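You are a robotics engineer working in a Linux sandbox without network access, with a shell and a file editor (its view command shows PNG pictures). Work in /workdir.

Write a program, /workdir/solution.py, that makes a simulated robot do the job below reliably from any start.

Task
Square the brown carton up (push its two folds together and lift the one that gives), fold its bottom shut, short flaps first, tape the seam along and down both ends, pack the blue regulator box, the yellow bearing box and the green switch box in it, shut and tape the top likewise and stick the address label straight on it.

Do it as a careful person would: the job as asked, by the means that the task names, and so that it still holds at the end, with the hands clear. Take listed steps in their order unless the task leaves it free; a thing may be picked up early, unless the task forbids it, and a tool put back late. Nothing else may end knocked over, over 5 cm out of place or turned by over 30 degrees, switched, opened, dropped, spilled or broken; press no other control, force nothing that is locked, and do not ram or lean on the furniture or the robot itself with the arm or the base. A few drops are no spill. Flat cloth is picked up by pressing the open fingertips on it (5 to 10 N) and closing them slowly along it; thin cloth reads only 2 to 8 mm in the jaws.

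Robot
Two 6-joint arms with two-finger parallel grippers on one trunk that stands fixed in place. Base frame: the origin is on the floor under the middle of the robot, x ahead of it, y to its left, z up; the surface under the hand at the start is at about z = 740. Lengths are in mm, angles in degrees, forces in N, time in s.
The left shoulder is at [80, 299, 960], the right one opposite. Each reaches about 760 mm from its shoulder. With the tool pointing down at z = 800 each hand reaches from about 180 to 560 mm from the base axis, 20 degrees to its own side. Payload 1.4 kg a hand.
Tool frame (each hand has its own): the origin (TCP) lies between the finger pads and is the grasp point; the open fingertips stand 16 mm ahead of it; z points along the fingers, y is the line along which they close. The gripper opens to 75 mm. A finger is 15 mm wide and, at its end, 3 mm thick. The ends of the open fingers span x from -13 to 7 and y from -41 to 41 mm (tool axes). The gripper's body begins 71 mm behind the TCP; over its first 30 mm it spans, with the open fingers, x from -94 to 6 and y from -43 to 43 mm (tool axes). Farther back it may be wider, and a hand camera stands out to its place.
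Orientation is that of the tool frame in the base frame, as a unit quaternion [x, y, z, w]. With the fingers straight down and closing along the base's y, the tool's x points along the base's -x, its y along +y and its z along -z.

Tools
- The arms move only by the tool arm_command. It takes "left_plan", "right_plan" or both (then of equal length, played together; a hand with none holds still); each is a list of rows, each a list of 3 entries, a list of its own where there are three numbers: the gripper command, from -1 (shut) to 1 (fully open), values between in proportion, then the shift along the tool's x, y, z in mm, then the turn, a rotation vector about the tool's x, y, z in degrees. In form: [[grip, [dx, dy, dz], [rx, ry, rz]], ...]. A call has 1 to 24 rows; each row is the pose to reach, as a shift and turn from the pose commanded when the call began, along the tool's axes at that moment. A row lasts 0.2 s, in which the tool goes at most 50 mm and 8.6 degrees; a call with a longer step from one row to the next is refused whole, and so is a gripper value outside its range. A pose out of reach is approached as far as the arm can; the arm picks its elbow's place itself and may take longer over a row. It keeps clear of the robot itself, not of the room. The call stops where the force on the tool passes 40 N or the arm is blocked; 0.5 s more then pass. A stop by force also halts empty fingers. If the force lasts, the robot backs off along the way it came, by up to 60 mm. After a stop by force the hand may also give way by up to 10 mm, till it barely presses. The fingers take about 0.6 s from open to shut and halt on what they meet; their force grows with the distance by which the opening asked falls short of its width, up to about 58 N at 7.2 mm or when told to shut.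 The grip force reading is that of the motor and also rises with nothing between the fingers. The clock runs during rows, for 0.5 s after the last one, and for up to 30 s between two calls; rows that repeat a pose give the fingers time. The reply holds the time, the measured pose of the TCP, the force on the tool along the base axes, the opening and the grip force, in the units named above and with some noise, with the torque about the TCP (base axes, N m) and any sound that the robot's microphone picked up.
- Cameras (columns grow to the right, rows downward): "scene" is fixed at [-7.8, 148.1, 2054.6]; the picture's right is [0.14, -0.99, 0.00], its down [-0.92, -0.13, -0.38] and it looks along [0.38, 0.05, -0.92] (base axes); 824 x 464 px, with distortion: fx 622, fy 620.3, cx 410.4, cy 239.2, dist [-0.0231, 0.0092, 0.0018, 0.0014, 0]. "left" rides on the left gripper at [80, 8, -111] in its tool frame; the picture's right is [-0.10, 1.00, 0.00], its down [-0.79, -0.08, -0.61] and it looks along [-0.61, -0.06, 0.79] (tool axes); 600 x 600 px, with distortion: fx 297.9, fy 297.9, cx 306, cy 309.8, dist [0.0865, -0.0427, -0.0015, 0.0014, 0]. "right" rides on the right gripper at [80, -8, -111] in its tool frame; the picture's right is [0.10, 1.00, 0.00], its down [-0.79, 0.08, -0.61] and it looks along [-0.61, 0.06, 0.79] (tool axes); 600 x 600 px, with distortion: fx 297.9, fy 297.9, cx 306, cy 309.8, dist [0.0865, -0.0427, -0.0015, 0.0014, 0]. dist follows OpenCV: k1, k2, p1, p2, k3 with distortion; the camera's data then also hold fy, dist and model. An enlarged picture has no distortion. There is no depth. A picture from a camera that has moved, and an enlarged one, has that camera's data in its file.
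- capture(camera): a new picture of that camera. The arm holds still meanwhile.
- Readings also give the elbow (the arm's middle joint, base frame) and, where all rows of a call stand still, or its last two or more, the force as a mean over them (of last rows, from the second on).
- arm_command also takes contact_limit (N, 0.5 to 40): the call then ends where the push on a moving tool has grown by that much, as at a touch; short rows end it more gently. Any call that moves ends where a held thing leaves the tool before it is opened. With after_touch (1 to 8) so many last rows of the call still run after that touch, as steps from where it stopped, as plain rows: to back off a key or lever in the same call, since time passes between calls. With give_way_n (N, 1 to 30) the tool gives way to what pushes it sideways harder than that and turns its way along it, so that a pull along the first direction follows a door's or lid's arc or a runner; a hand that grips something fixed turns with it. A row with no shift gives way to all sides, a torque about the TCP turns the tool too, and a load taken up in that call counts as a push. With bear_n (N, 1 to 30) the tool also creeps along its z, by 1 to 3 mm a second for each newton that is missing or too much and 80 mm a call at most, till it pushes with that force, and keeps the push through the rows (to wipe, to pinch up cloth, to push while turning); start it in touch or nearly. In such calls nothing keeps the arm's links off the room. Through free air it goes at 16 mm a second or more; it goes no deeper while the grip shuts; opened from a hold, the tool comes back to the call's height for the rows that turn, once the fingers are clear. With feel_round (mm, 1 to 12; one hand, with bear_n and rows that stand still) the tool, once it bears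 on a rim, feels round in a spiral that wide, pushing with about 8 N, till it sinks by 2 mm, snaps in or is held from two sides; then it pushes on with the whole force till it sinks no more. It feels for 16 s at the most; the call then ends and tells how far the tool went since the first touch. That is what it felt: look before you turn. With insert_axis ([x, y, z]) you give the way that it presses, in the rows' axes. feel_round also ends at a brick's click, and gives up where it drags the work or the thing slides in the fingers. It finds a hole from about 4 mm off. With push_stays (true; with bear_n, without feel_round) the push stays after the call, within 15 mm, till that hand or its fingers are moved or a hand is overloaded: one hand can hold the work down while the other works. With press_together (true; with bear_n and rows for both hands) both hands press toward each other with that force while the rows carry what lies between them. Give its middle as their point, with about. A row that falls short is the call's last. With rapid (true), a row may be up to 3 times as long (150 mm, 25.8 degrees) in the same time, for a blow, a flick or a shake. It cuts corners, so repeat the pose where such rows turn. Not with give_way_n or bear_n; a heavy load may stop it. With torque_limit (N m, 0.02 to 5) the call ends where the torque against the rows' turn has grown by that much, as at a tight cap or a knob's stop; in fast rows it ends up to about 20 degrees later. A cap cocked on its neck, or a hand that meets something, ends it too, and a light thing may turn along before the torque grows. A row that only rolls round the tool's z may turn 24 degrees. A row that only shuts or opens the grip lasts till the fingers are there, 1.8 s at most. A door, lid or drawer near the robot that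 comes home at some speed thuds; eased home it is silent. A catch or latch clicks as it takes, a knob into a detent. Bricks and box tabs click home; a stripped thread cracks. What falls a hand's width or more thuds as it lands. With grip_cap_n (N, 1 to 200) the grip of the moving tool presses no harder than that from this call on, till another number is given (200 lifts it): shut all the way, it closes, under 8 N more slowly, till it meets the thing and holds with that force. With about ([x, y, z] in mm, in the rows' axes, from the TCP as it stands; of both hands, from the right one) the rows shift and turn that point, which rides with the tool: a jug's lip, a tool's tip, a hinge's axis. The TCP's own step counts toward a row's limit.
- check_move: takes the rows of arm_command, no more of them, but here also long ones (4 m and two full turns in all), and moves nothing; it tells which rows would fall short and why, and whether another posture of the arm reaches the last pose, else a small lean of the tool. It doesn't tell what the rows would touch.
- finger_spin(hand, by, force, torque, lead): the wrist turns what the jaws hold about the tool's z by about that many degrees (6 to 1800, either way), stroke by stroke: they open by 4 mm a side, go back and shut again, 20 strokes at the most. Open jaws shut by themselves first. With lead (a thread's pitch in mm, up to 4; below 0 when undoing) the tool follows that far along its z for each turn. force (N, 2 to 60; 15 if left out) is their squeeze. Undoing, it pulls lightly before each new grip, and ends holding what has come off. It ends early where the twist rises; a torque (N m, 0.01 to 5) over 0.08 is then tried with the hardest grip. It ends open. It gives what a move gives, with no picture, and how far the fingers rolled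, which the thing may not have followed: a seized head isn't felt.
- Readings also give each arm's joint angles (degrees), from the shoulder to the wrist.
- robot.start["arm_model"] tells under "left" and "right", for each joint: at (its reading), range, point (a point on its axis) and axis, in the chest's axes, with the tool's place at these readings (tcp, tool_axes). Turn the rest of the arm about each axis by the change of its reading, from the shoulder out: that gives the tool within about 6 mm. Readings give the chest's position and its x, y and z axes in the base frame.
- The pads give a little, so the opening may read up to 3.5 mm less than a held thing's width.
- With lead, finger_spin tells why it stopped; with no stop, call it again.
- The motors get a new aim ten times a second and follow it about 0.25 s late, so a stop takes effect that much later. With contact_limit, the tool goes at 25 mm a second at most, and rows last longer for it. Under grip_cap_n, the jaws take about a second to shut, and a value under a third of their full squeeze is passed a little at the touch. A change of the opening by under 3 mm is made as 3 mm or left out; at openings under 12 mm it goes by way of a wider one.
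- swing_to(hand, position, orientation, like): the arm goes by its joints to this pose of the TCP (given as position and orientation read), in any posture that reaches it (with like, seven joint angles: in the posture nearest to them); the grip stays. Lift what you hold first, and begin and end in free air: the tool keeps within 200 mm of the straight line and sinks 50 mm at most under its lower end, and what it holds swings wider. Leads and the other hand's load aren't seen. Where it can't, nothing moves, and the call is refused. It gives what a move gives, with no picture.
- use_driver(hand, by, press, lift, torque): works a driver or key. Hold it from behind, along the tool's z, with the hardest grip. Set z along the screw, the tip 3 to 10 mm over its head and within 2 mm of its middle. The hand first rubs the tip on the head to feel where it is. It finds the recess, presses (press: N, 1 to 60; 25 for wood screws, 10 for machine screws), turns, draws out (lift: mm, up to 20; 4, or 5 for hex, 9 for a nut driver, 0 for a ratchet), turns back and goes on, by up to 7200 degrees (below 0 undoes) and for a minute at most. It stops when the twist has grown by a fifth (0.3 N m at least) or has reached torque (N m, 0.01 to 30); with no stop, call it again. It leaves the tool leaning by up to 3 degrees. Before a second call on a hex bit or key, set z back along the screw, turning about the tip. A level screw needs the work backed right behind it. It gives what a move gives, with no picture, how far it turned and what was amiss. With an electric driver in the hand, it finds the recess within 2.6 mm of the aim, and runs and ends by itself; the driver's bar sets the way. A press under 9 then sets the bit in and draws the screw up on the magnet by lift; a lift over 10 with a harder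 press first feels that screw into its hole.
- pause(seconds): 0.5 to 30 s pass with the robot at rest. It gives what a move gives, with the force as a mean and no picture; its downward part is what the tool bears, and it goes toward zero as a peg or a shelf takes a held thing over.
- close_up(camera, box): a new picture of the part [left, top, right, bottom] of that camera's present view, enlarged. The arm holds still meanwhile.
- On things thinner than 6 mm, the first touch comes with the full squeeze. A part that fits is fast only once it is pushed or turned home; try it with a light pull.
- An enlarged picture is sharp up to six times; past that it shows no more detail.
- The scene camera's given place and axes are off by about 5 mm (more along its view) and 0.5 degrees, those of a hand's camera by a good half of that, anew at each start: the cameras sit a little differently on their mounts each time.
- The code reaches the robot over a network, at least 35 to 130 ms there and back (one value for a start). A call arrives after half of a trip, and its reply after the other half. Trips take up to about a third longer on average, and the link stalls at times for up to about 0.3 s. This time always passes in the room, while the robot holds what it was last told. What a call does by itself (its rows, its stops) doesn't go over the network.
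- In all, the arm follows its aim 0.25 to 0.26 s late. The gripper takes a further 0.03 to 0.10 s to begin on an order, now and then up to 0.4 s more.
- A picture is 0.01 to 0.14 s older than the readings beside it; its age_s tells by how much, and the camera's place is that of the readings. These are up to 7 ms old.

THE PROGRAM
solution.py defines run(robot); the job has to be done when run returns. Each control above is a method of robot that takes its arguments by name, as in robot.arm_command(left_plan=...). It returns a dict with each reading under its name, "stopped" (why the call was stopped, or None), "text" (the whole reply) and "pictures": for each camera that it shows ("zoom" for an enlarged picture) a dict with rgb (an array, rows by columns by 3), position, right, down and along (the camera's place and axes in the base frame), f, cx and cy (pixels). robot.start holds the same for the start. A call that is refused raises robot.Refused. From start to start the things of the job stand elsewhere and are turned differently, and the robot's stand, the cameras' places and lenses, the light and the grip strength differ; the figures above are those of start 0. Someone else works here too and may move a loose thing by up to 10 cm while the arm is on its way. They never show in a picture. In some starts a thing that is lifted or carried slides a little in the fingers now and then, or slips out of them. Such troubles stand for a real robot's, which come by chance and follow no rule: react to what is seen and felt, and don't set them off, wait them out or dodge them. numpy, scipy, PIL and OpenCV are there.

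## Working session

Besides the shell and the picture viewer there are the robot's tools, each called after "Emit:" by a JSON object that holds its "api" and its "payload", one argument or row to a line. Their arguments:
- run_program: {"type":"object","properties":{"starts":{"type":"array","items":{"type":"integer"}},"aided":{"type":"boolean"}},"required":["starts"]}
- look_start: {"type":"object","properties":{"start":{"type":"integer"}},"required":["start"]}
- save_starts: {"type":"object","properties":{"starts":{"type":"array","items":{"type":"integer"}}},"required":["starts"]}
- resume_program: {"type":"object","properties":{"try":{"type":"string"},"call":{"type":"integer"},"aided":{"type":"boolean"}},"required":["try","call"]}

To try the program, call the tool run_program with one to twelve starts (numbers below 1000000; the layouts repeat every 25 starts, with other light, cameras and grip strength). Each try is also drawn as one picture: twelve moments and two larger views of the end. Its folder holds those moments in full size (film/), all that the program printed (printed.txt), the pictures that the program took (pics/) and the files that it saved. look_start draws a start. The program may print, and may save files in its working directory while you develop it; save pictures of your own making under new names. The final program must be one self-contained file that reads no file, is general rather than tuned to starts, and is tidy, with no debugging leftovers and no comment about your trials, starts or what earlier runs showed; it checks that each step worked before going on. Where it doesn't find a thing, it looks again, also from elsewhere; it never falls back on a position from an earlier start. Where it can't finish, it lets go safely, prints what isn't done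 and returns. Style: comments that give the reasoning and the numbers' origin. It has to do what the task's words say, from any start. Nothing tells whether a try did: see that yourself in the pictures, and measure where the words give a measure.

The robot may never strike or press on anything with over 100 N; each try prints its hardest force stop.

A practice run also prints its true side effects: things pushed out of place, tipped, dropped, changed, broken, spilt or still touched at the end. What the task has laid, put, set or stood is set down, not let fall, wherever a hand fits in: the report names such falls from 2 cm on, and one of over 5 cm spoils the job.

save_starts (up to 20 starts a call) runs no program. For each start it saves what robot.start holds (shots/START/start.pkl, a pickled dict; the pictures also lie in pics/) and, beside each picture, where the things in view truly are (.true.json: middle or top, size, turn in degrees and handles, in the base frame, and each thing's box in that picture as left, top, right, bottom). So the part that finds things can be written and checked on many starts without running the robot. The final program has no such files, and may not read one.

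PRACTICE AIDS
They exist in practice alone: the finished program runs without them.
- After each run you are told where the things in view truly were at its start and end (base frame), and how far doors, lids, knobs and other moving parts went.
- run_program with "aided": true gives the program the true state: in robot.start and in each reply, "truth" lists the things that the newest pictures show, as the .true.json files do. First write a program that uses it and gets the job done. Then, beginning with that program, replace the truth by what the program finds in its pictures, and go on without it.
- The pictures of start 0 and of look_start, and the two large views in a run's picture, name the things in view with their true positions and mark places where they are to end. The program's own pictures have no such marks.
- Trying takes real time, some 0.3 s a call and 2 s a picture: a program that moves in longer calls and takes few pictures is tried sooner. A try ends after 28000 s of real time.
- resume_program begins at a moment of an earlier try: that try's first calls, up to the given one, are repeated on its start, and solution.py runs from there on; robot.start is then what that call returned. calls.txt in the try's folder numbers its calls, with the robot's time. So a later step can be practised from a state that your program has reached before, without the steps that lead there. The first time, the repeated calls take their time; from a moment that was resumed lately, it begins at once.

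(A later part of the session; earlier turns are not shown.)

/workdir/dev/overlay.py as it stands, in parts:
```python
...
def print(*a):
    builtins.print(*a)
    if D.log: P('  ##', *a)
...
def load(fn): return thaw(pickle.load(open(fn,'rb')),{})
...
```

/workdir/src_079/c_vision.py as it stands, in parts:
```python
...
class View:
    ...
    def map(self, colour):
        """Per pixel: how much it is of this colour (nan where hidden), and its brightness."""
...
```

```bash
cd /workdir && cat > tmp/t_snap.py <<'E'
import re,glob
for d in sorted(glob.glob('runs/079_*')):
    cur=None; heard=''
    for l in open(d+'/log.txt'):
        m=re.match(r'\s+!! \d+ (.*)',l)
        if m: heard=''.join({'rip':'r','snap':'S'}.get(w,'?') for w in re.findall(r'rip|snap|thud',m[1])); continue
        m=re.match(r'\s+(\d+) run_gun:(\d+) r',l)
        if m:
            if cur is None: cur=f'{d[-2:]} {m[1]}:'
            pend=heard; heard=''; ln=int(m[2]); continue
        m=re.match(r'\s+roller \[(.*)\]',l)
        if m and cur is not None and pend is not None:
            x,y,z=map(float,m[1].split())
            if y<-60 and z<60 and y>-150: cur+=f' ({y:.0f},{z:.0f}){pend}'
            pend=None
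        if l.startswith('STEP') and cur: print(cur); cur=None
E
python3 tmp/t_snap.py | cut -c1-200
```

```text
27 274: (-129,-61) (-128,-20)r (-128,-13)r (-129,-6) (-120,8)
27 370: (-131,-64) (-127,-23) (-129,-65) (-127,-23) (-128,-65) (-127,-25) (-128,-17) (-129,-11) (-129,-4) (-122,10)
27 426: (-129,-61) (-128,-21)r (-128,-13)r (-129,-6) (-121,7)
27 728: (-129,-62)r (-128,-19)Sr (-129,-14)r (-129,-8) (-126,4) (-118,11)
27 825: (-129,-64)r (-127,-19)rSr (-128,-14) (-129,-8) (-121,7)
29 288: (-131,-66) (-128,-25) (-130,-65) (-128,-25) (-130,-64) (-128,-25) (-129,-17) (-130,-11) (-131,-4) (-131,2) (-124,14) (-121,-38)r
29 358: (-131,-62) (-129,-23)r (-130,-15) (-130,-8) (-131,-2) (-130,7)
29 455: (-131,-60) (-128,-21)r (-130,-16) (-130,-8)r (-131,-1) (-124,10)
29 794: (-129,-67)r (-128,-25)rSr (-129,-17)r (-130,-13) (-130,-5) (-126,5)
29 890: (-130,-67)r (-128,-24)rSr (-130,-18) (-130,-13)r (-131,-6) (-131,2) (-123,9)
34 300: (-138,-61) (-136,-24)r (-137,-17)r (-138,-10) (-136,3) (-128,12)
34 397: (-138,-62) (-136,-24)r (-137,-16)r (-138,-10) (-139,-3) (-133,10)
34 676: (-136,-61)r (-135,-19)Sr (-136,-15)r (-137,-7) (-136,1) (-125,12)
34 773: (-136,-62)r (-135,-20)rSr (-136,-12)r (-137,-6) (-136,2) (-123,14)
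36 273: (-132,-61) (-130,-20)r (-131,-12)r (-132,-7) (-131,2) (-121,13)
36 370: (-132,-61) (-130,-21)r (-131,-14)r (-132,-9) (-132,1) (-124,11)
36 673: (-132,-62)r (-131,-19)rSr (-132,-14)r (-132,-8) (-130,4) (-122,13)
36 770: (-131,-66)r (-130,-19)rSr (-131,-14)r (-132,-8) (-133,-2) (-125,10)
38 274: (-130,-62) (-128,-22)r (-129,-16)r (-129,-9) (-130,-0) (-118,12)
38 371: (-130,-63) (-128,-21)r (-129,-15)r (-130,-8) (-130,-1) (-122,9)
38 647: (-130,-64)r (-128,-19)rSr (-129,-13) (-129,-5) (-121,9)
38 743: (-130,-64)r (-127,-20)rSr (-128,-13)r (-130,-8) (-129,1) (-123,9)r
38 791: (-129,-65)r (-128,-20)rSr (-128,-12)r (-130,-7) (-123,5)
38 838: (-130,-63)r (-127,-19)rSr (-128,-11)r (-129,-6) (-123,6)
38 885: (-129,-64)r (-127,-18)rSrr (-128,-13) (-129,-6) (-123,7)
38 932: (-130,-63)r (-127,-18)rSr (-128,-12) (-129,-7) (-127,2) (-119,10)
42 270: (-132,-64) (-130,-22)r (-131,-15) (-132,-10)r (-133,-3) (-127,10)
42 367: (-132,-64) (-130,-22)r (-131,-16) (-132,-9)r (-132,-2) (-131,6)
42 432: (-132,-64) (-130,-22)r (-131,-16) (-132,-10)r (-133,-3) (-128,9)
42 480: (-131,-66) (-129,-22)r (-130,-18) (-131,-9) (-132,-4) (-131,4) (-121,14)
42 546: (-132,-66) (-130,-24)r (-131,-17) (-132,-10)r (-132,-4) (-131,6)
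42 594: (-133,-66) (-130,-23)r (-132,-17) (-133,-10) (-133,-5) (-132,6)
44 273: (-130,-63) (-128,-24)r (-129,-16) (-130,-10) (-130,-3) (-129,8)
44 370: (-130,-64) (-127,-21)r (-128,-16) (-129,-9) (-130,-3) (-124,12)
44 663:
45 288: (-132,-62) (-130,-23)r (-131,-16) (-132,-8)r (-133,-2) (-132,7)
45 385: (-132,-63) (-130,-23)r (-131,-15) (-132,-9) (-132,-2) (-133,4) (-124,15)
47 281: (-133,-61) (-132,-22)r (-132,-16)r (-133,-9) (-134,-3) (-127,9)
47 385: (-132,-62) (-130,-23)r (-132,-17)r (-132,-9) (-132,-1) (-125,11)
49 272: (-132,-61) (-131,-21)r (-132,-13)r (-132,-7) (-133,0) (-125,13)
49 369: (-133,-62) (-130,-20)r (-131,-13)r (-132,-7) (-132,2) (-119,15)
```

```bash
cd /workdir && awk '/STEP 3[3-9][0-9].*/{f=1} /STEP 4[4-9][0-9].*tumble/{f=0} f' runs/079_start27/log.txt | sed -n '1,200p' | grep -A75 'hold_shut' | cut -c1-200 | grep -v '^    colour' | awk 'NR<=62' 
```

```text
    350 hold_shut:1659 l tip[ 402   11 1024] e[-2  3  2] r[-0 -0 -0] F[-4  3 -2] o74.6
  see 353 Carton#0 slr s=0.86 [423.6 -52.3  17.6  90.8  88.8  88.9  90.   90. ] (0.7s) TRUE mid[428.5 -55.  876. ] front[512.0, -30.0, 876.0] tilt90 yaw107 in[429.0, -55.0, 921.0] 17 bbf=90 fbf=90 lbf
    354 hold_shut:1664 l tip[405   9 951] e[1 1 2] r[-1 -0  0] F[-6  5 -2] o74.6
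    355 hold_shut:1664 l tip[404   8 951] e[1 2 5] r[-1 -0 -0] F[-1  2  1] o74.6
    356 hold_shut:1667 l tip[405   9 932] e[1 1 8] r[-1 -0 -0] F[0 1 2] o55.6
    357 hold_shut:1667 l tip[404   9 931] e[ 9 -5 29] r[-4 -3  0] F[-2  3  7] o55.4
    358 hold_shut:1667 l tip[400   9 924] e[ 31 -22  80] r[-10 -11   1] F[-1  4 26] o55.4
  see 360 Carton#0 sr s=0.88 [422.7 -51.9  17.7  90.7  90.   90.   90.   90. ] (0.6s) TRUE mid[427.5 -55.  876. ] front[511.0, -30.0, 876.0] tilt90 yaw107 in[428.0, -55.0, 921.0] 17 bbf=90 fbf=90 lbf=
    361 grip:1257 r tip[ 406 -434  820] e[-5 -1  2] r[ 0 -0 -1] F[-4  0  1] o50.2
  see 363 Gun#0 sr s=0.86 [ 428.1 -467.2  -89.7] (0.5s) TRUE [430.0, -474.0, 769.0] yaw-91 tilt0
    364 grip:1261 r tip[ 411 -435  813] e[ 0 -2  6] r[ 0 -1 -0] F[1 0 1] o50.2
    365 grip:1262 r tip[ 412 -435  753] e[ 1 -3  5] r[ 0 -1 -0] F[-1  0  2] o50.2
    366 grip:1262 r tip[ 411 -434  748] e[ 0 -4  5] r[ 0 -1 -0] F[-2 -1  1] o50.2
    367 grip:1263 r tip[ 411 -434  748] e[ 1 -3  5] r[ 0 -1 -0] F[-2 -0  2] o21.8
    368 take_gun:1271 r tip[ 411 -436  789] e[-11   8 -19] r[4 3 0] F[ 2 -0 -7] o21.8
    370 run_gun:1689 r tip[ 523 -282 1115] e[ -3  -5 -42] r[ 1  8 -1] F[ 4 -1 -1] o21.8
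         roller [   4.9 -180.1   21.2]
    371 run_gun:1692 r tip[ 519 -266 1035] e[ -7  -3 -37] r[ 0  8 -0] F[-0 -0  1] o21.8
         roller [   6.3 -165.1  -59.1]
    372 run_gun:1693 r tip[ 509 -237 1029] e[  4 -29 -33] r[-5  4 -6] F[ 4 -4 -2] o21.8
         roller [   3.4 -130.6  -63.6]
    373 run_gun:1695 r tip[ 508 -235 1068] e[ 10 -40 -42] r[-7  4 -9] F[ 2 -6 -8] o21.8
         roller [   1.1 -127.4  -23.2]
         roller GUN true [  18.  -214.7  101.5] yaw -43 read [   3.2 -208.9  103. ] 
    375 run_gun:1692 r tip[ 527 -256 1036] e[ -9  -2 -37] r[ 1  8 -0] F[-3 -1 -2] o21.8
         roller [  18.3 -156.7  -57.4]
    376 run_gun:1693 r tip[ 521 -230 1028] e[  5 -31 -35] r[-6  4 -6] F[ 4 -3 -1] o21.8
         roller [  17.  -129.1  -65.1]
    377 run_gun:1695 r tip[ 519 -231 1069] e[ 11 -41 -43] r[-8  4 -8] F[ 2 -4 -8] o21.8
         roller [  12.5 -127.3  -22.8]
         roller GUN true [  29.7 -214.   101.5] yaw -43 read [  15.3 -208.3  103.7] 
    379 run_gun:1692 r tip[ 504 -261 1034] e[ -8  -0 -37] r[ 1  8 -0] F[ 0  0 -1] o21.8
         roller [  -5.7 -154.4  -59.7]
    380 run_gun:1693 r tip[ 498 -236 1028] e[  5 -30 -33] r[-6  4 -6] F[ 7 -6 -3] o21.8
         roller [  -6.7 -128.4  -64.8]
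    381 run_gun:1695 r tip[ 497 -237 1067] e[ 11 -40 -43] r[-8  4 -8] F[ 2 -5 -7] o21.8
         roller [ -10.5 -127.3  -24.9]
         roller GUN true [   6.9 -213.3  100.5] yaw -44 read [  -7.7 -208.   101.9] 
    383 run_gun:1700 r tip[ 497 -238 1075] e[  7 -32 -45] r[-6  5 -7] F[ 2 -3 -7] o21.8
         roller [  -9.9 -128.3  -17.3]
    384 run_gun:1700 r tip[ 497 -238 1082] e[  5 -26 -46] r[-5  6 -6] F[ 0 -4 -7] o21.8
         roller [  -8.9 -128.8  -10.8]
    385 run_gun:1700 r tip[ 498 -238 1089] e[  3 -20 -47] r[-4  7 -4] F[ 1 -2 -7] o21.8
         roller [  -7.9 -129.3   -3.9]
    386 run_gun:1700 r tip[ 495 -233 1102] e[ -1 -10 -43] r[-1  7 -2] F[ 2 -1 -7] o21.8
         roller [  -7.8 -122.     9.6]
    387 run_gun:1703 r tip[ 454 -109 1118] e[ 2 -3 14] r[ 2 -3 -1] F[-1 -2  1] o21.8
         roller [ -7.4 -47.7  10.9]
    388 run_gun:1708 l tip[398  24 974] e[ 0 -2 -3] r[1 0 0] F[ 5 -4  2] o55.6
         roller [ -7.3 -47.2  11.1]
    389 run_gun:1709 l tip[ 287  251 1030] e[-0  0  1] r[ 0 -0  0] F[1 0 3] o55.6
         roller [ -7.6 -47.2  11.1]
    390 run_gun:1710 r tip[ 410   30 1121] e[ 2 -2 17] r[ 3 -2 -1] F[-1 -4 -1] o21.8
         roller [-7.1 97.3 13.6]
         roller GUN true [  6.9  63.8 157.5] yaw -117 read [ -8.3  61.4 159.5] 
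    392 run_gun:1712 r tip[ 398   67 1098] e[ 0  1 18] r[ 3 -1  0] F[0 0 4] o21.8
         roller [ -8.9 137.2  -8.8]
    393 run_gun:1714 r tip[ 449  -79 1179] e[  1   1 -40] r[-4  6 -0] F[ 3  3 -1] o21.8
         roller [-0.8  0.5 74.4]
    395 put_gun:1276 r tip[ 413 -438  797] e[-11   9 -11] r[ 3  2 -0] F[-3  1 -4] o21.8
    396 put_gun:1277 r tip[ 421 -454  763] e[  7 -17  16] r[-6 -1  0] F[0 1 3] o21.8
    397 let_go:1159 r tip[ 420 -439  754] e[ 7 -4  6] r[-1 -2  0] F[1 0 2] o49.8
```

```bash
cd /workdir && grep -h "GUN true" runs/079_start{27,29,34,36,44,45,47,49}/log.txt | grep -v old | awk '$0 ~ /-2[0-9][0-9]/' | cut -c10-100 | head -30; echo; awk '/^STEP 2[5-9][0-9]/{f=1} /^STEP 3[3-9][0-9]/{f=0} f' runs/079_start29/log.txt | grep -v '^    colour' | cut -c1-180 | sed -n '8,52p'
```

```text
roller GUN true [   0.5 -214.4  107.5] yaw 5 read [   4.9 -208.3  107. ] 
roller GUN true [  18.  -214.7  101.5] yaw -43 read [   3.2 -208.9  103. ] 
roller GUN true [  29.7 -214.   101.5] yaw -43 read [  15.3 -208.3  103.7] 
roller GUN true [   6.9 -213.3  100.5] yaw -44 read [  -7.7 -208.   101.9] 
roller GUN true [   1.3 -214.8  106.5] yaw 6 read [   4.4 -208.5  105.6] 
roller GUN true [  11.  -213.6   94.5] yaw -47 read [  -8.3 -209.1  101.8] 
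roller GUN true [   1.  -213.8  101.5] yaw 3 read [   5.2 -209.3  103.9] 
roller GUN true [   1.7 -213.2  102.5] yaw 3 read [   4.6 -209.1  105.1] 
roller GUN true [   2.6 -217.3  102.5] yaw 1 read [   4.6 -216.1  103.4] 
roller GUN true [   3.5 -212.5  101.5] yaw 1 read [   4.5 -215.9  103.9] 
roller GUN true [  -1.3 -215.   105.5] yaw 4 read [   5.2 -210.5  107.1] 
roller GUN true [  -0.6 -214.2  102.5] yaw 4 read [   5.3 -210.4  105.6] 
roller GUN true [   0.4 -215.7   98.5] yaw -8 read [   4.2 -208.5  103.2] 
roller GUN true [   0.1 -211.6  101.5] yaw 6 read [   4.1 -208.1  105.4] 
roller GUN true [   2.5 -214.1   98.5] yaw 6 read [   5.1 -211.3  103.8] 
roller GUN true [   1.7 -213.2   98.5] yaw 6 read [   5.  -210.2  104.2] 
roller GUN true [   1.  -215.7  103.5] yaw -4 read [   3.1 -212.   104.9] 
roller GUN true [   3.5 -212.5  102.5] yaw 7 read [   4.2 -210.8  103.6] 
roller GUN true [   2.4 -212.9  101.5] yaw 6 read [   6.7 -210.3  106.3] 
roller GUN true [   0.7 -214.7  104.5] yaw 5 read [   5.9 -209.9  107.6] 

    270 hold_shut:1664 l tip[ 408    9 1005] e[-1  1  7] r[-0 -0  0] F[ 2 -0  2] o75.0
    271 hold_shut:1664 l tip[409   8 997] e[-1  1  7] r[-0 -0  0] F[-0  1  1] o75.0
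    272 hold_shut:1667 l tip[409   9 979] e[0 1 7] r[-1 -1  0] F[ 3 -0  2] o75.0
    273 hold_shut:1667 l tip[409  10 962] e[ 6 -1 18] r[-2 -3  0] F[1 1 4] o72.0
    274 hold_shut:1667 l tip[407  10 944] e[12 -6 29] r[-4 -5  0] F[-1  1  7] o65.8
    275 hold_shut:1667 l tip[405   9 928] e[ 21 -12  50] r[-6 -8  0] F[-2  3 14] o59.2
    276 hold_shut:1667 l tip[404  10 923] e[ 33 -19  77] r[ -9 -11   1] F[-2  4 24] o56.8
  see 278 Carton#0 sr s=0.97 [424.  -52.2  15.4  89.9  89.8  89.8  90.   90. ] (0.5s) TRUE mid[431.5 -45.  876. ] front[348.0, -70.0, 876.0] tilt90 yaw-73 in[432.0, -45.0, 921.0] 1
    279 grip:1257 r tip[ 410 -430  819] e[-4  1  1] r[ 0 -0 -1] F[-4  1  0] o50.0
  see 281 Gun#0 sr s=0.81 [ 430.6 -467.4  -87.3] (0.5s) TRUE [447.0, -459.0, 769.0] yaw-86 tilt0
    282 grip:1261 r tip[ 415 -434  811] e[3 0 4] r[ 0 -1 -0] F[-4  1  2] o50.0
    283 grip:1262 r tip[ 415 -433  752] e[3 1 4] r[ 0 -1 -0] F[-1 -0  3] o50.0
    284 grip:1262 r tip[ 412 -433  749] e[4 1 5] r[ 0 -1 -0] F[-0  1  2] o50.0
    285 grip:1263 r tip[ 411 -433  748] e[3 1 4] r[ 0 -0 -0] F[-0  2  2] o21.8
    286 take_gun:1271 r tip[ 411 -433  788] e[-12  12 -21] r[4 3 1] F[-1 -1 -6] o21.8
    288 run_gun:1689 r tip[ 516 -284 1113] e[ -0  -4 -45] r[ 1  9 -1] F[ 1 -2 -3] o21.8
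         roller [   5.3 -179.3   19.4]
    289 run_gun:1692 r tip[ 510 -268 1033] e[ -7  -2 -39] r[ 0  8 -0] F[-0 -0 -0] o21.8
         roller [   5.2 -162.4  -61.1]
    290 run_gun:1693 r tip[ 503 -241 1027] e[  6 -28 -36] r[-5  5 -6] F[ 4 -5 -3] o21.8
         roller [   3.4 -131.   -65.7]
    291 run_gun:1695 r tip[ 502 -240 1066] e[ 13 -39 -46] r[-7  5 -9] F[ 3 -7 -9] o21.8
         roller [   0.6 -128.3  -25.4]
    292 run_gun:1692 r tip[ 520 -259 1033] e[ -7  -0 -40] r[ 1  8 -0] F[ 1  2 -2] o21.8
         roller [  17.1 -155.1  -60.2]
    293 run_gun:1693 r tip[ 515 -234 1028] e[  8 -30 -37] r[-6  4 -6] F[ 2 -4 -6] o21.8
         roller [  17.7 -129.8  -65.4]
    294 run_gun:1695 r tip[ 514 -235 1067] e[ 13 -40 -47] r[-7  5 -9] F[ 2 -6 -8] o21.8
         roller [  12.7 -128.4  -25.4]
    295 run_gun:1692 r tip[ 498 -265 1032] e[ -6  -1 -40] r[ 1  8 -0] F[-0 -1 -1] o21.8
         roller [  -5.9 -154.4  -61.4]
    296 run_gun:1693 r tip[ 492 -241 1030] e[  7 -30 -33] r[-6  4 -7] F[ 4 -5 -5] o21.8
         roller [  -5.9 -129.5  -63.6]
    297 run_gun:1695 r tip[ 491 -242 1067] e[ 13 -39 -45] r[-7  5 -9] F[ 2 -6 -8] o21.8
         roller [ -11.6 -128.2  -24.8]
         roller GUN true [  11.  -213.6   94.5] yaw -47 read [  -8.3 -209.1  101.8] 
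    299 run_gun:1700 r tip[ 491 -242 1075] e[  9 -31 -46] r[-6  6 -7] F[ 1 -5 -7] o21.8
         roller [ -10.2 -128.9  -17.2]
    300 run_gun:1700 r tip[ 492 -242 1081] e[  8 -25 -48] r[-5  7 -6] F[ 2 -4 -7] o21.8
         roller [  -9.4 -129.6  -11.4]
    301 run_gun:1700 r tip[ 491 -243 1089] e[  5 -20 -49] r[-3  7 -5] F[ 2 -3 -7] o21.8
         roller [  -8.7 -130.6   -4.2]
    302 run_gun:1700 r tip[ 492 -243 1095] e[  3 -15 -50] r[-2  8 -4] F[ 1 -2 -7] o21.8
         roller [  -8.7 -131.     2.1]
    303 run_gun:1700 r tip[ 490 -239 1106] e[  2 -11 -46] r[-1  8 -3] F[ 2 -1 -6] o21.8
```

```bash
cd /workdir && for s in 47 49; do echo "=== $s"; n=$(grep -n '## pack' runs/079_start$s/log.txt | head -1 | cut -d: -f1); sed -n "$((n-16)),$((n+12))p" runs/079_start$s/log.txt | cut -c1-200; grep edge runs/079_start$s/log.txt | head -1; done
```

```text
=== 47
    486 pack:1827 l tip[365  98 959] e[-0 -1  3] r[-0 -0  0] F[-2 -0  0] o54.8
  see 488 Carton#0 sr s=0.91 [399.  100.3  -0.9  92.1   2.    1.1   0.4  -1.6] (0.6s) TRUE mid[387. 111. 792.] front[300.0, 109.0, 792.0] tilt90 yaw90 bbf=90 fbf=90 lbf=90 rbf=90 bw=91 lw=89 rw=89
    489 pack:1829 l tip[367  96 778] e[ 1 -3  4] r[-0 -1  0] F[-1 -0  0] o54.8
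    490 pack:1830 l tip[374  90 769] e[ 8 -7  9] r[-2 -2 -0] F[-2 -0  2] o54.8
    491 let_go:1159 l tip[372  92 766] e[ 6 -6  6] r[-1 -2  0] F[-0 -1  1] o61.7
    492 pack:1832 l tip[365  99 950] e[-0  0 -6] r[ 0  1 -0] F[ 0  0 -1] o61.7
    colour board 0.0
STEP 494 t=905 [17] pack [-35, 46] #0
    495 look:1133 l tip[ 290  252 1030] e[3 1 1] r[ 1 -0  0] F[ 3 -0  4] o61.7
  see 498 Carton#0 slr s=0.90 [399.1 100.5  -0.6  91.8  -0.   -0.4   0.4   3.8] (0.7s) TRUE mid[386.5 109.5 792. ] front[300.0, 107.0, 792.0] tilt90 yaw90 in[387.0, 108.0, 748.0] 0 bbf=90 fbf=90 rbf=9
  see 499 Box#0 s s=0.67 [496.2 510.6  35.4] (0.3s) TRUE [477.0, 521.0, 755.0] yaw34 tilt0
    501 grip:1257 l tip[507 487 837] e[ 11 -25  43] r[-2 -4 -4] F[ -7 -12  12] o74.2
  see 502 Box#0 s s=0.62 [493.5 513.7  33.5] (0.3s) TRUE [477.0, 521.0, 755.0] yaw34 tilt0
    503 grip:1261 l tip[506 487 837] e[ 13 -27  52] r[-2 -3 -3] F[ -5 -13  20] o74.2
     !! 504 stopped in row 3 (left hand): the force on the tool passed its limit at 40 N (the readings are from after the stop); the commanded pose is now the measured one
    504 grip:1262 l tip[517 498 833] e[ 24 -17  87] r[ 1 -6 -3] F[2 1 1] o74.6
  ## pack: the arm stopped: stopped in row 3 (left hand): the force on the tool passed its limit at 40 N (the readings are from after the stop); the commanded pose is now the measured one
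    505 back_off:1172 l tip[513 499 921] e[ -1   1 -11] r[-0  1  0] F[-1 -1 -3] o74.9
STEP 506 t=927 [17] pack [-35, 46] #1
    508 look:1133 l tip[ 289  253 1027] e[ 2  2 -2] r[ 1 -0  1] F[2 3 4] o74.9
  see 512 Carton#0 slr s=0.90 [399.  100.4  -0.6  91.8   0.9  -0.5   0.3   4.2] (0.8s) TRUE mid[386.5 109.5 792. ] front[300.0, 107.0, 792.0] tilt90 yaw90 in[387.0, 108.0, 748.0] 0 bbf=90 fbf=90 rbf=9
  see 513 Box#0 s s=0.65 [496.5 509.9  33.7] (0.4s) TRUE [477.0, 521.0, 755.0] yaw34 tilt0
    515 grip:1257 l tip[504 487 825] e[  9 -24  31] r[-2 -2 -4] F[ -8 -11   6] o74.2
  see 516 Box#0 s s=0.66 [492.  517.5  24.6] (0.4s) TRUE [477.0, 521.0, 755.0] yaw34 tilt0
    517 grip:1261 l tip[492 490 796] e[  1 -28  13] r[-3  1 -3] F[ -7 -10   2] o74.6
    518 grip:1262 l tip[499 496 762] e[  8 -23  18] r[-2 -1 -3] F[ 2 -6  5] o74.6
  ## pack: something is in the left hand's way
    519 back_off:1172 l tip[497 494 853] e[-1 -3 -9] r[-1  1 -0] F[ 0 -1 -2] o74.9
STEP 520 t=956 [17] pack [-35, 46] #2
  edge [337.   0.] 0.0
=== 49
  see 519 Carton#0 slr s=0.85 [369.6 106.4   7.7  89.9   1.2   0.5   3.1  -0.2] (0.6s) TRUE mid[371.  111.5 792. ] front[285.0, 100.0, 792.0] tilt90 yaw98 in[371.0, 113.0, 748.0] 8 bbf=90 fbf=90 rbf=9
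    521 place:1518 l tip[314 256 892] e[-1 -1  3] r[ 0 -0 -0] F[-0  1  3] o0.0 | r tip[358 -53 892] e[2 0 3] r[ 0 -0  0] F[-1 -2  1] o0.0
  see 524 Carton#0 slr s=0.82 [371.2 106.2   7.6  89.5   1.1   0.3   1.7  -0.2] (0.7s) TRUE mid[371.  111.5 792. ] front[285.0, 100.0, 792.0] tilt90 yaw98 in[371.0, 113.0, 748.0] 8 fbf=90 lbf=90 rbf=9
    525 place:1521 l tip[319 244 817] e[ 3 -3  3] r[ 0 -1 -0] F[0 1 3] o0.0 | r tip[357 -40 817] e[2 3 4] r[ 0 -0  0] F[2 1 2] o0.0
    526 place:1522 l tip[320 223 816] e[ 0 13 -5] r[4 1 2] F[-1  6  0] o0.0 | r tip[349 -20 816] e[ -1 -21 -13] r[-4  1 -2] F[-1 -6 -0] o0.0
    527 place:1523 l tip[354 223 813] e[-1 15 -6] r[4 1 3] F[-3  4 -0] o0.0 | r tip[356 -22 816] e[ -7 -23 -16] r[-5  2 -2] F[-3 -6  2] o0.0
    528 place:1525 l tip[360 246 814] e[-1  0  0] r[ 0 -0 -0] F[-1 -1 -1] o0.0 | r tip[360 -45 812] e[-0  1 -2] r[-0  0  0] F[ 2  2 -1] o0.0
    529 place:1526 l tip[358 255 885] e[-3 -2 -4] r[0 1 0] F[ 0 -0 -2] o0.0 | r tip[358 -56 882] e[-3  0 -6] r[-0  0  0] F[-0  2 -4] o0.0
STEP 530 t=952 [18] place [np.float64(395.0), np.float64(100.0), 0, 60] #1
    532 look:1133 l tip[ 286  250 1024] e[-0 -1 -4] r[0 1 0] F[ 1 -1 -2] o0.0 | r tip[ 286 -252 1024] e[-0 -1 -5] r[-1  1 -0] F[-1  3 -4] o0.0
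  see 535 Carton#0 slr s=0.90 [390.9 101.    1.4  89.7   2.    1.    2.   -0.1] (1.1s) TRUE mid[391.  106.5 792. ] front[304.0, 104.0, 792.0] tilt90 yaw92 in[391.0, 108.0, 748.0] 2 bbf=90 fbf=90 rbf=9
  see 538 Box#0 slr s=0.95 [586.8 152.5  56.5] (0.6s) TRUE [586.0, 161.0, 757.0] yaw57 tilt0
    540 grip:1257 l tip[592 150 870] e[ 5  1 73] r[-2 -4  0] F[-2  4 20] o74.8
  see 542 Box#0 sr s=0.91 [585.7 152.   55.7] (0.4s) TRUE [586.0, 161.0, 757.0] yaw57 tilt0
    543 grip:1261 l tip[595 148 870] e[ 8  1 83] r[-4 -5  1] F[ 2  2 24] o74.4
    544 grip:1262 l tip[628 145 794] e[41 -3 47] r[ -4 -10   1] F[2 2 5] o74.6
  ## pack: something is in the left hand's way
    545 back_off:1172 l tip[621 146 882] e[  0  -2 -11] r[ 0  1 -0] F[-5  1 -2] o74.8
STEP 546 t=975 [18] pack [35, 5] #2
    547 look:1133 l tip[ 290  252 1030] e[3 1 1] r[ 1 -0 -0] F[2 2 3] o74.8
  see 550 Carton#0 slr s=0.16 [256.9 146.6  12.5  89.7  12.6 -19.3   4.3  -0.7] (2.2s) TRUE mid[294.  98. 788.] front[218.0, 99.0, 745.0] tilt61 yaw90 in[316.0, 99.0, 749.0] 0 bbf=90 fbf=90 rbf=90 btf
    551 find:1120 l tip[ 342  104 1010] e[-1  0 -1] r[-0  0 -0] F[-3  4 -4] o74.8
  see 554 Carton#0 slr s=0.27 [265.1  83.4  25.2  91.    6.7  -7.    3.1   1.8] (2.3s) TRUE mid[294.  98. 788.] front[218.0, 99.0, 746.0] tilt61 yaw90 in[316.0, 99.0, 749.0] 0 bbf=90 lbf=90 rbf=90 btf
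    555 find:1120 l tip[ 245  122 1013] e[ 1 -4 -1] r[ 0 -0 -0] F[ 2 -2  2] o74.8
  see 558 Carton#0 slr s=0.28 [268.8  76.3  24.8  90.3   5.4 -10.9   4.7  -0.7] (1.8s) TRUE mid[294.  98. 788.] front[218.0, 99.0, 746.0] tilt61 yaw90 in[316.0, 99.0, 749.0] 0 bbf=90 fbf=90 rbf=90 btf
    559 find:1120 l tip[ 433  106 1022] e[-4 -2 -0] r[-0  0 -0] F[-7  3 -6] o74.8
  see 562 Carton#0 slr s=0.32 [264.3  83.3  25.1  91.    1.1  10.5   3.2  11.9] (2.2s) TRUE mid[294.  98. 788.] front[218.0, 99.0, 746.0] tilt61 yaw90 in[316.0, 99.0, 749.0] 0 bbf=90 lbf=90 rbf=90 btf
    563 find:1120 l tip[373 120 999] e[ 1 -0 -2] r[ 1  0 -1] F[ 2 -2  1] o74.8
  see 566 Carton#0 slr s=0.29 [265.   82.7  25.3  90.9   3.   -8.4   4.    4.7] (2.1s) TRUE mid[294.  98. 788.] front[218.0, 99.0, 746.0] tilt61 yaw90 in[316.0, 99.0, 749.0] 0 bbf=90 lbf=90 rbf=90 btf
  edge [325.   0.] 0.0
```

View /workdir/runs/079_start47/film.png

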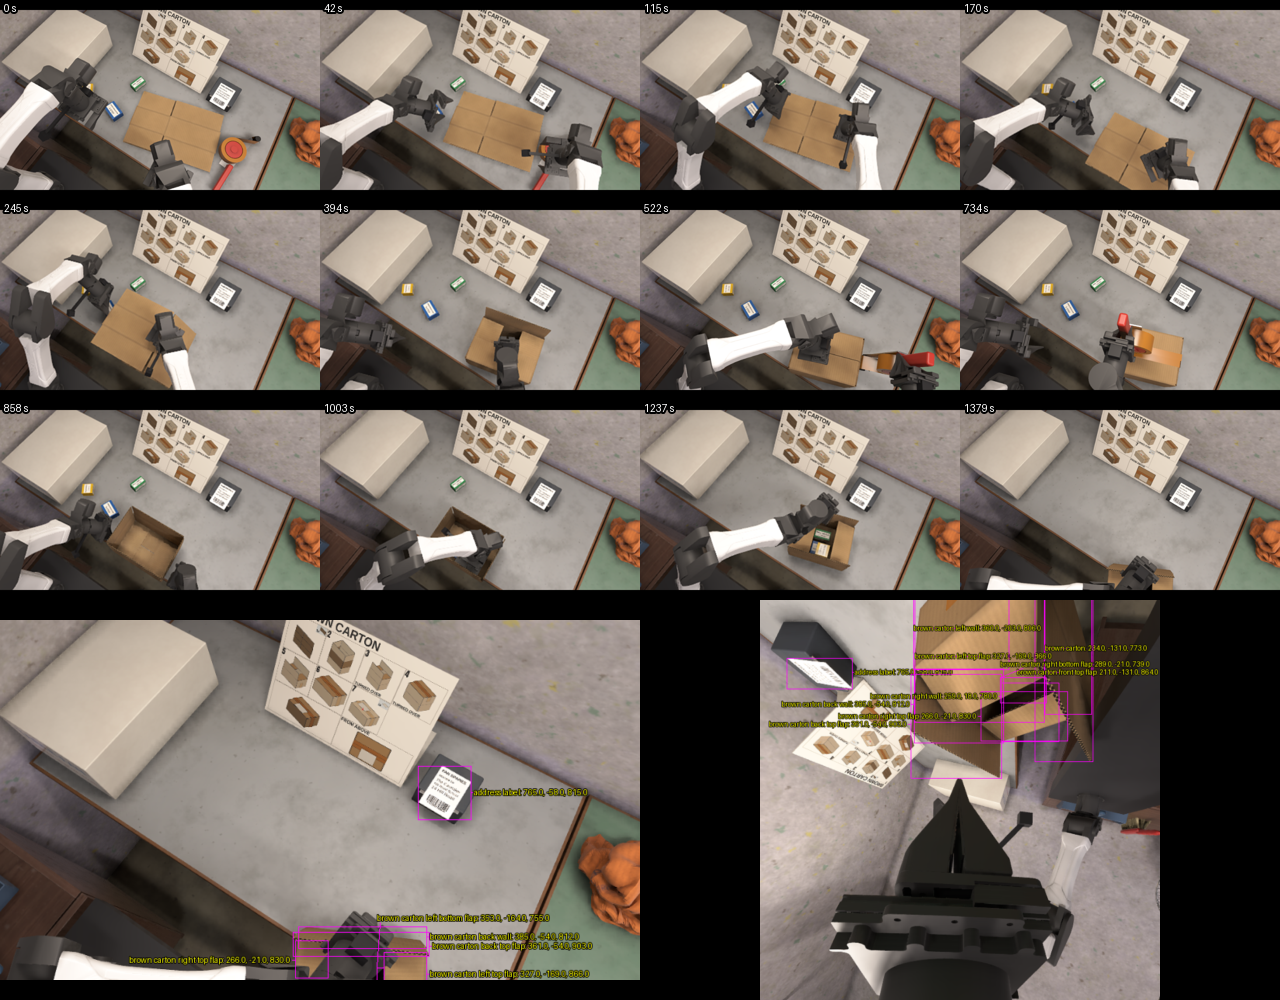

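```bash
cd /workdir && n=$(grep -n 'STEP 520' runs/079_start47/log.txt | cut -d: -f1); sed -n "$n,\$p" runs/079_start47/log.txt | grep -v 'place:\|look:' | cut -c1-230 | head -84
```

```text
STEP 520 t=956 [17] pack [-35, 46] #2
  see 525 Carton#0 slr s=0.91 [398.7 100.   -0.6  91.8   0.5  -0.5   0.4   4.2] (0.8s) TRUE mid[386.5 109.5 792. ] front[300.0, 107.0, 792.0] tilt90 yaw90 in[387.0, 108.0, 748.0] 0 bbf=90 fbf=90 rbf=90 bw=91 lw=89 rw=89
  see 526 Box#0 s s=0.65 [493.7 509.6  31.7] (0.4s) TRUE [474.0, 520.0, 755.0] yaw33 tilt0
    528 grip:1257 l tip[496 495 809] e[  4 -16  15] r[-2 -1 -2] F[-6 -8  2] o74.6
  see 530 Box#0 sl s=0.71 [492.2 516.   32.1] (0.3s) TRUE [474.0, 520.0, 755.0] yaw33 tilt0
    531 grip:1261 l tip[497 496 803] e[  6 -22  19] r[-2 -1 -3] F[-8 -6  2] o74.6
    532 grip:1262 l tip[499 500 759] e[  8 -17  15] r[-1 -1 -3] F[ 1 -4  4] o74.6
    533 grip:1262 l tip[493 502 748] e[ 11 -32  20] r[-3 -1 -4] F[ -4 -12   5] o74.6
    534 grip:1263 l tip[495 507 747] e[ 12 -28  18] r[-3 -2 -4] F[ 0 -7  5] o52.5
    535 pack:1819 l tip[483 506 781] e[ -7 -12 -13] r[-2  2 -1] F[-4 -4 -4] o52.5
    537 pack:1827 l tip[362  97 960] e[-0 -1  3] r[ 0 -1 -0] F[ 0 -1  0] o51.8
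  see 539 Carton#0 sr s=0.87 [398.7  99.6  -0.9  92.    1.4   0.8   0.4  -1.3] (0.7s) TRUE mid[386.5 109.5 792. ] front[300.0, 107.0, 792.0] tilt90 yaw90 bbf=90 fbf=90 lbf=90 rbf=90 bw=91 lw=89 rw=89
    540 pack:1829 l tip[362  95 810] e[ 0 -2  3] r[-0 -1 -0] F[-0 -1  1] o51.8
    541 pack:1830 l tip[363  95 800] e[ 1 -2  7] r[-0 -1  0] F[ 0 -1  3] o51.8
    542 let_go:1159 l tip[363  96 797] e[ 2 -1  5] r[-0 -1  0] F[-0 -1  1] o58.7
    543 pack:1832 l tip[361  99 950] e[-1  1 -6] r[ 0  1 -0] F[-1  1 -2] o58.7
    colour board 0.02
STEP 545 t=1006 [18] pack [35, 5] #0
  see 549 Carton#0 slr s=0.89 [398.6 100.3  -0.7  91.8   0.3  -0.5   0.4   4.2] (0.8s) TRUE mid[386.  109.5 792. ] front[299.0, 107.0, 792.0] tilt90 yaw90 in[386.0, 108.0, 748.0] 0 bbf=90 fbf=90 rbf=90 bw=91 lw=89 rw=89
  see 550 Box#0 s s=0.64 [651.7 316.9 -12.7] (0.4s) TRUE [633.0, 327.0, 757.0] yaw-16 tilt0
    551 grip:1257 l tip[666 315 811] e[ 4  0 12] r[-0 -1 -0] F[-1  0  2] o74.9
  see 553 Box#0 sl s=0.69 [655.1 315.5 -17.8] (0.3s) TRUE [633.0, 327.0, 757.0] yaw-16 tilt0
    554 grip:1261 l tip[665 312 792] e[-0 -0  4] r[ 0 -0  1] F[ 7  1 -0] o74.9
    555 grip:1262 l tip[668 314 757] e[3 1 9] r[ 0 -1  1] F[-1 -1  2] o74.9
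    556 grip:1262 l tip[665 312 747] e[2 1 8] r[ 0 -1  1] F[-9 -0  2] o74.9
    557 grip:1263 l tip[664 313 743] e[1 2 5] r[-0 -0  0] F[-13  -1   1] o39.6
    558 pack:1819 l tip[660 312 785] e[ -5   0 -12] r[-0  2  0] F[14  1 -1] o39.6
    560 put_box_down:1802 l tip[400 339 793] e[-3 -1 -4] r[-0  1 -0] F[-1 -1 -4] o39.6
    561 put_box_down:1803 l tip[403 340 749] e[0 0 2] r[-0  0 -0] F[-2 -0  4] o39.6
    562 let_go:1159 l tip[403 340 749] e[0 0 2] r[-0  0 -0] F[ 0 -1  1] o74.6
    563 put_box_down:1805 l tip[400 339 803] e[-3 -1 -4] r[-0  1 -0] F[-1 -0 -2] o74.6
STEP 564 t=1038 [18] pack [35, 5] #1
  see 568 Carton#0 slr s=0.90 [398.6 100.4  -0.7  91.8   0.5  -0.5   0.3   4. ] (0.9s) TRUE mid[386.  109.5 792. ] front[299.0, 107.0, 792.0] tilt90 yaw90 in[386.0, 108.0, 748.0] 0 bbf=90 fbf=90 rbf=90 bw=91 lw=89 rw=89
  see 569 Box#0 s s=0.67 [394.7 339.   -4.4] (0.3s) TRUE [377.0, 346.0, 757.0] yaw1 tilt0
    570 grip:1257 l tip[395 339 796] e[-3 -0  2] r[-0  0 -0] F[-1  0  1] o74.6
  see 572 Box#0 sl s=0.84 [395.4 338.9  -0.2] (0.4s) TRUE [377.0, 346.0, 757.0] yaw1 tilt0
    573 grip:1261 l tip[399 338 787] e[ 0 -1  3] r[-0 -0 -0] F[-3  1  2] o74.6
    574 grip:1262 l tip[402 339 748] e[ 3 -0  4] r[-0 -1 -0] F[ 0 -0  1] o74.6
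    575 grip:1262 l tip[399 338 744] e[ 3 -1  4] r[-0 -1 -0] F[ 0 -0  2] o74.6
    576 grip:1263 l tip[398 339 744] e[ 3 -0  4] r[-0 -1 -0] F[ 2 -0  2] o39.6
    577 pack:1819 l tip[395 339 788] e[-3 -0 -6] r[-0  1 -0] F[-4 -0 -1] o39.6
    578 pack:1827 l tip[435  97 958] e[-1 -0  1] r[-0 -0 -0] F[-1  1 -0] o39.6
  see 580 Carton#0 sr s=0.90 [398.2  99.5  -0.9  92.    1.6   0.1   1.2  -1.4] (0.6s) TRUE mid[386.  109.5 792. ] front[299.0, 107.0, 792.0] tilt90 yaw90 in[386.0, 108.0, 748.0] 0 bbf=90 fbf=90 lbf=90 bw=91 lw=89 rw=89
    581 pack:1829 l tip[436  94 768] e[ 0 -2  2] r[-0 -0  0] F[ 4 -4 -1] o39.6
    582 pack:1830 l tip[443  90 763] e[ 7 -6 11] r[-1 -2  0] F[-2  1  2] o39.6
    583 let_go:1159 l tip[444  91 763] e[ 8 -6 11] r[-1 -2  0] F[-2  2  2] o46.5
    584 pack:1832 l tip[435  98 949] e[-0  1 -7] r[ 1  1 -0] F[-4  3 -4] o46.5
    colour board 0.08
STEP 586 t=1074 [19] fold_short_flaps  #0
  see 590 Carton#0 slr s=0.89 [398.7 100.2  -0.6  91.9  -0.2  -2.2   0.2   4.2] (0.8s) TRUE mid[386.  109.5 792. ] front[299.0, 107.0, 792.0] tilt90 yaw90 in[386.0, 108.0, 748.0] 0 bbf=90 fbf=90 rbf=90 bw=91 lw=89 rw=89
    592 fold_short_flaps:1605 l tip[429 204 973] e[1 3 3] r[ 1 -1  1] F[0 0 1] o0.0 | r tip[428  -5 974] e[ 4 -3  4] r[ 0 -1 -0] F[ 1 -1  2] o0.0
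  see 595 Carton#0 slr s=0.79 [396.8  99.8  -0.6  91.9  -3.   -3.    0.3   4.6] (0.5s) TRUE mid[386.  109.5 792. ] front[299.0, 107.0, 792.0] tilt90 yaw90 in[386.0, 108.0, 748.0] 0 bbf=90 lbf=90 rbf=90 bw=91 lw=89 rw=89
    596 fold_short_flaps:1608 l tip[430 203 928] e[16 -1 27] r[-2 -7 -2] F[2 0 6] o0.0 | r tip[428  -3 929] e[26  9 46] r[  5 -11   0] F[ 2 -1  7] o0.0
     !! 598 the left forearm leant on something, up to 5 N
    599 fold_short_flaps:1611 l tip[415 166 763] e[ 12 -19  13] r[-5 -3 -1] F[-4 -2  3] o0.0 | r tip[415  74 808] e[19 75 70] r[18 -5  4] F[-5  2 16] o0.0
    600 fold_short_flaps:1612 l tip[427 131 949] e[ 0  0 -7] r[1 1 0] F[-1 -2 -2] o0.0 | r tip[419  69 949] e[-1 -0 -7] r[-0  0  0] F[ 2  1 -2] o0.0
STEP 601 t=1110 [19] fold_short_flaps  #1
  see 605 Carton#0 slr s=0.89 [389.5  94.8  -0.7  91.7   1.5  -2.6  88.   88. ] (1.2s) TRUE mid[377.5 104.5 792. ] front[291.0, 102.0, 792.0] tilt90 yaw90 in[377.0, 103.0, 748.0] 0 bbf=90 fbf=90 rbf=90 ltf=62 rtf=90 bw=91 lw=89 rw
STEP 606 t=1118 [20] place [440, -30, 10, 125] #0
  see 611 Carton#0 slr s=0.85 [389.6  95.6  -0.8  91.8   2.6  -2.8  88.   88. ] (0.7s) TRUE mid[377.5 104.5 792. ] front[291.0, 102.0, 792.0] tilt90 yaw90 in[377.0, 103.0, 748.0] 0 fbf=90 lbf=90 rbf=90 ltf=62 rtf=90 bw=91 lw=89 rw
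STEP 617 t=1136 [20] place [440, -30, 10, 125] #1
  see 622 Carton#0 slr s=0.88 [461.5 -27.3   9.1  91.6   0.   -1.1  88.   88. ] (1.1s) TRUE mid[449.5 -19.  792. ] front[364.0, -35.0, 792.0] tilt90 yaw100 in[450.0, -20.0, 748.0] 10 fbf=90 lbf=90 rbf=90 ltf=62 rtf=90 lw=89 rw=89
STEP 623 t=1147 [21] fold_long_flap ['near'] #0
    625 fold_long_flap:1631 r tip[398 -37 982] e[ 2 -2  3] r[-0 -0  0] F[ 1 -0  3] o0.0
  see 628 Carton#0 slr s=0.85 [462.3 -27.5   9.5  91.1  -0.4  -0.7  88.   88. ] (0.8s) TRUE mid[449.5 -18.5 792. ] front[364.0, -35.0, 792.0] tilt90 yaw100 in[450.0, -20.0, 748.0] 10 fbf=90 lbf=90 rbf=90 ltf=62 rtf=90 bw=91 lw=89 
    629 fold_long_flap:1634 r tip[399 -36 952] e[ 3 -1  3] r[-0 -0 -0] F[-0 -1  5] o0.0
    630 fold_long_flap:1635 r tip[400 -35 935] e[ 3 -0  6] r[ 0 -1 -0] F[ 0 -1  3] o0.0
     !! 631 stopped in row 24 (right hand): the arm was blocked (hand on something outside); the commanded pose is now the measured one
    631 fold_long_flap:1637 r tip[502   1 942] e[ 72  58 152] r[ 20 -27  -1] F[1 0 3] o0.0
  ## fold_long_flap: the arm stopped: stopped in row 24 (right hand): the arm was blocked (hand on something outside); the commanded pose is now the measured one
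    632 back_off:1172 r tip[475 -14 996] e[ -1  -3 -21] r[-3  3  0] F[-2 -3 -3] o0.0
STEP 633 t=1167 [21] fold_long_flap ['near'] #1
  see 639 Carton#0 slr s=0.83 [556.6   3.8   7.8  91.2  50.6  -1.3  88.   88. ] (3.3s) TRUE mid[544.5  15.5 792. ] front[459.0, 0.0, 792.0] tilt90 yaw99 rbf=90 ltf=62 rtf=90 lw=89 rw=89
STEP 640 t=1179 [22] fold_long_flap ['far'] #0
    641 fold_long_flap:1631 l tip[663  15 975] e[-0  6  0] r[ 1  0 -0] F[-9  4 -0] o0.0
  see 643 Carton#0 sr s=0.86 [557.1   3.9   7.5  91.8  50.3  -1.6  88.   88. ] (0.6s) TRUE mid[544.5  15.  792. ] front[459.0, 0.0, 792.0] tilt90 yaw99 bbf=90 fbf=90 lbf=90 rbf=90 ltf=62 rtf=90 bw=91 lw=89 rw=89
    644 fold_long_flap:1634 l tip[667  14 956] e[ 4  4 10] r[ 0 -1 -0] F[ 1 -0  1] o0.0
    645 fold_long_flap:1635 l tip[667  14 935] e[4 5 9] r[ 0 -1 -0] F[0 0 4] o0.0
     !! 646 stopped in row 24 (left hand): the arm was blocked (hand on something outside); the commanded pose is now the measured one
    646 fold_long_flap:1637 l tip[626  12 935] e[102 -18 150] r[-12 -29   4] F[-0 -1  3] o0.0
  ## fold_long_flap: the arm stopped: stopped in row 24 (left hand): the arm was blocked (hand on something outside); the commanded pose is now the measured one
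    647 back_off:1172 l tip[598  23 996] e[ -2   3 -19] r[ 2  3 -1] F[ 1  1 -1] o0.0
STEP 648 t=1197 [22] fold_long_flap ['far'] #1
  see 653 Carton#0 slr s=0.83 [528.6   1.6  11.1  91.3  51.5   1.7  88.   88. ] (1.8s) TRUE mid[517.  12. 792.] front[432.0, -8.0, 792.0] tilt90 yaw102 fbf=90 lbf=90 rbf=90 ltf=62 rtf=90 lw=89 rw=89
```

```bash
cd /workdir && python3 - <<'E'
import json,glob
for s in range(25):
    T={}
    for f in glob.glob(f'shots/{s}/**/*.true.json',recursive=True):
        d=json.load(open(f)); d=d if isinstance(d,list) else d.get('things',d.get('truth'))
        for t in d: T[t['name']]=t
    if s==0: print(T['blue regulator box'])
    print(s,'; '.join(f"{k.split()[0] if 'box' in k and len(k.split())==3 and k.split()[0] in('blue','yellow','green') else k} {[int(v) for v in t.get('centre',t.get('top'))[:2]]}"+(f" {t.get('size')} {t.get('yaw')}" if k.split()[0] not in('blue','yellow','green','address','red') else '') for k,t in sorted(T.items()) if 'carton' not in k and 'shirt' not in k and 'label' not in k and 'gun' not in k))
E
```

```text
{'name': 'blue regulator box', 'centre': [582.0, 418.0, 760.0], 'size': [75.0, 55.0, 40.0], 'yaw': 102.0, 'tilt': 0, 'foot_top_z': [740.0, 780.0], 'box': [368, 324, 386, 362]}
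0 blue [582, 418]; green [677, 339]; yellow [358, 490]
1 blue [467, 409]; boxed table fan [455, 725] [280.0, 420.0, 160.0] -90.0; green [505, 523]; yellow [567, 297]
2 blue [379, 483]; green [616, 486]; yellow [663, 393]
3 blue [434, 361]; green [613, 419]; yellow [611, 244]
4 blue [514, 395]; green [628, 382]; yellow [368, 415]
5 blue [516, 361]; green [626, 281]; yellow [360, 398]
6 blue [288, 390]; boxed table fan [455, 725] [280.0, 420.0, 160.0] -90.0; green [434, 479]; yellow [583, 482]
7 blue [384, 498]; green [715, 176]; yellow [699, 312]
8 blue [488, 485]; green [622, 488]; yellow [688, 211]
9 blue [307, 490]; green [608, 316]; yellow [430, 336]
10 blue [449, 550]; boxed table fan [505, 775] [280.0, 420.0, 160.0] -90.0; green [583, 416]; yellow [328, 417]
11 blue [662, 455]; green [678, 338]; yellow [572, 426]
12 blue [617, 525]; green [410, 519]; yellow [675, 432]
13 blue [299, 330]; green [424, 339]; yellow [342, 458]
14 blue [294, 389]; boxed table fan [455, 725] [280.0, 420.0, 160.0] -90.0; green [540, 398]; yellow [452, 474]
15 blue [413, 441]; green [611, 522]; yellow [657, 326]
16 blue [698, 502]; dustpan [-40, 710] [343.0, 245.0, 64.0] 90.0; green [712, 397]; yellow [546, 391]
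17 blue [553, 502]; green [710, 410]; yellow [620, 359]
18 blue [560, 21]; dustpan [368, 566] [343.0, 245.0, 64.0] 45.0; green [689, -35]; yellow [629, -133]
19 blue [438, 477]; green [656, 438]; yellow [539, 416]
20 blue [323, 453]; green [597, 474]; yellow [486, 378]
21 blue [385, 535]; green [631, 235]; yellow [634, 413]
22 blue [451, 342]; green [633, 328]; yellow [476, 521]
23 blue [408, 494]; boxed table fan [505, 725] [280.0, 420.0, 160.0] -90.0; green [538, 320]; yellow [472, 391]
24 blue [536, 518]; boxed table fan [555, 725] [280.0, 420.0, 160.0] -90.0; green [692, 131]; yellow [525, 385]
```

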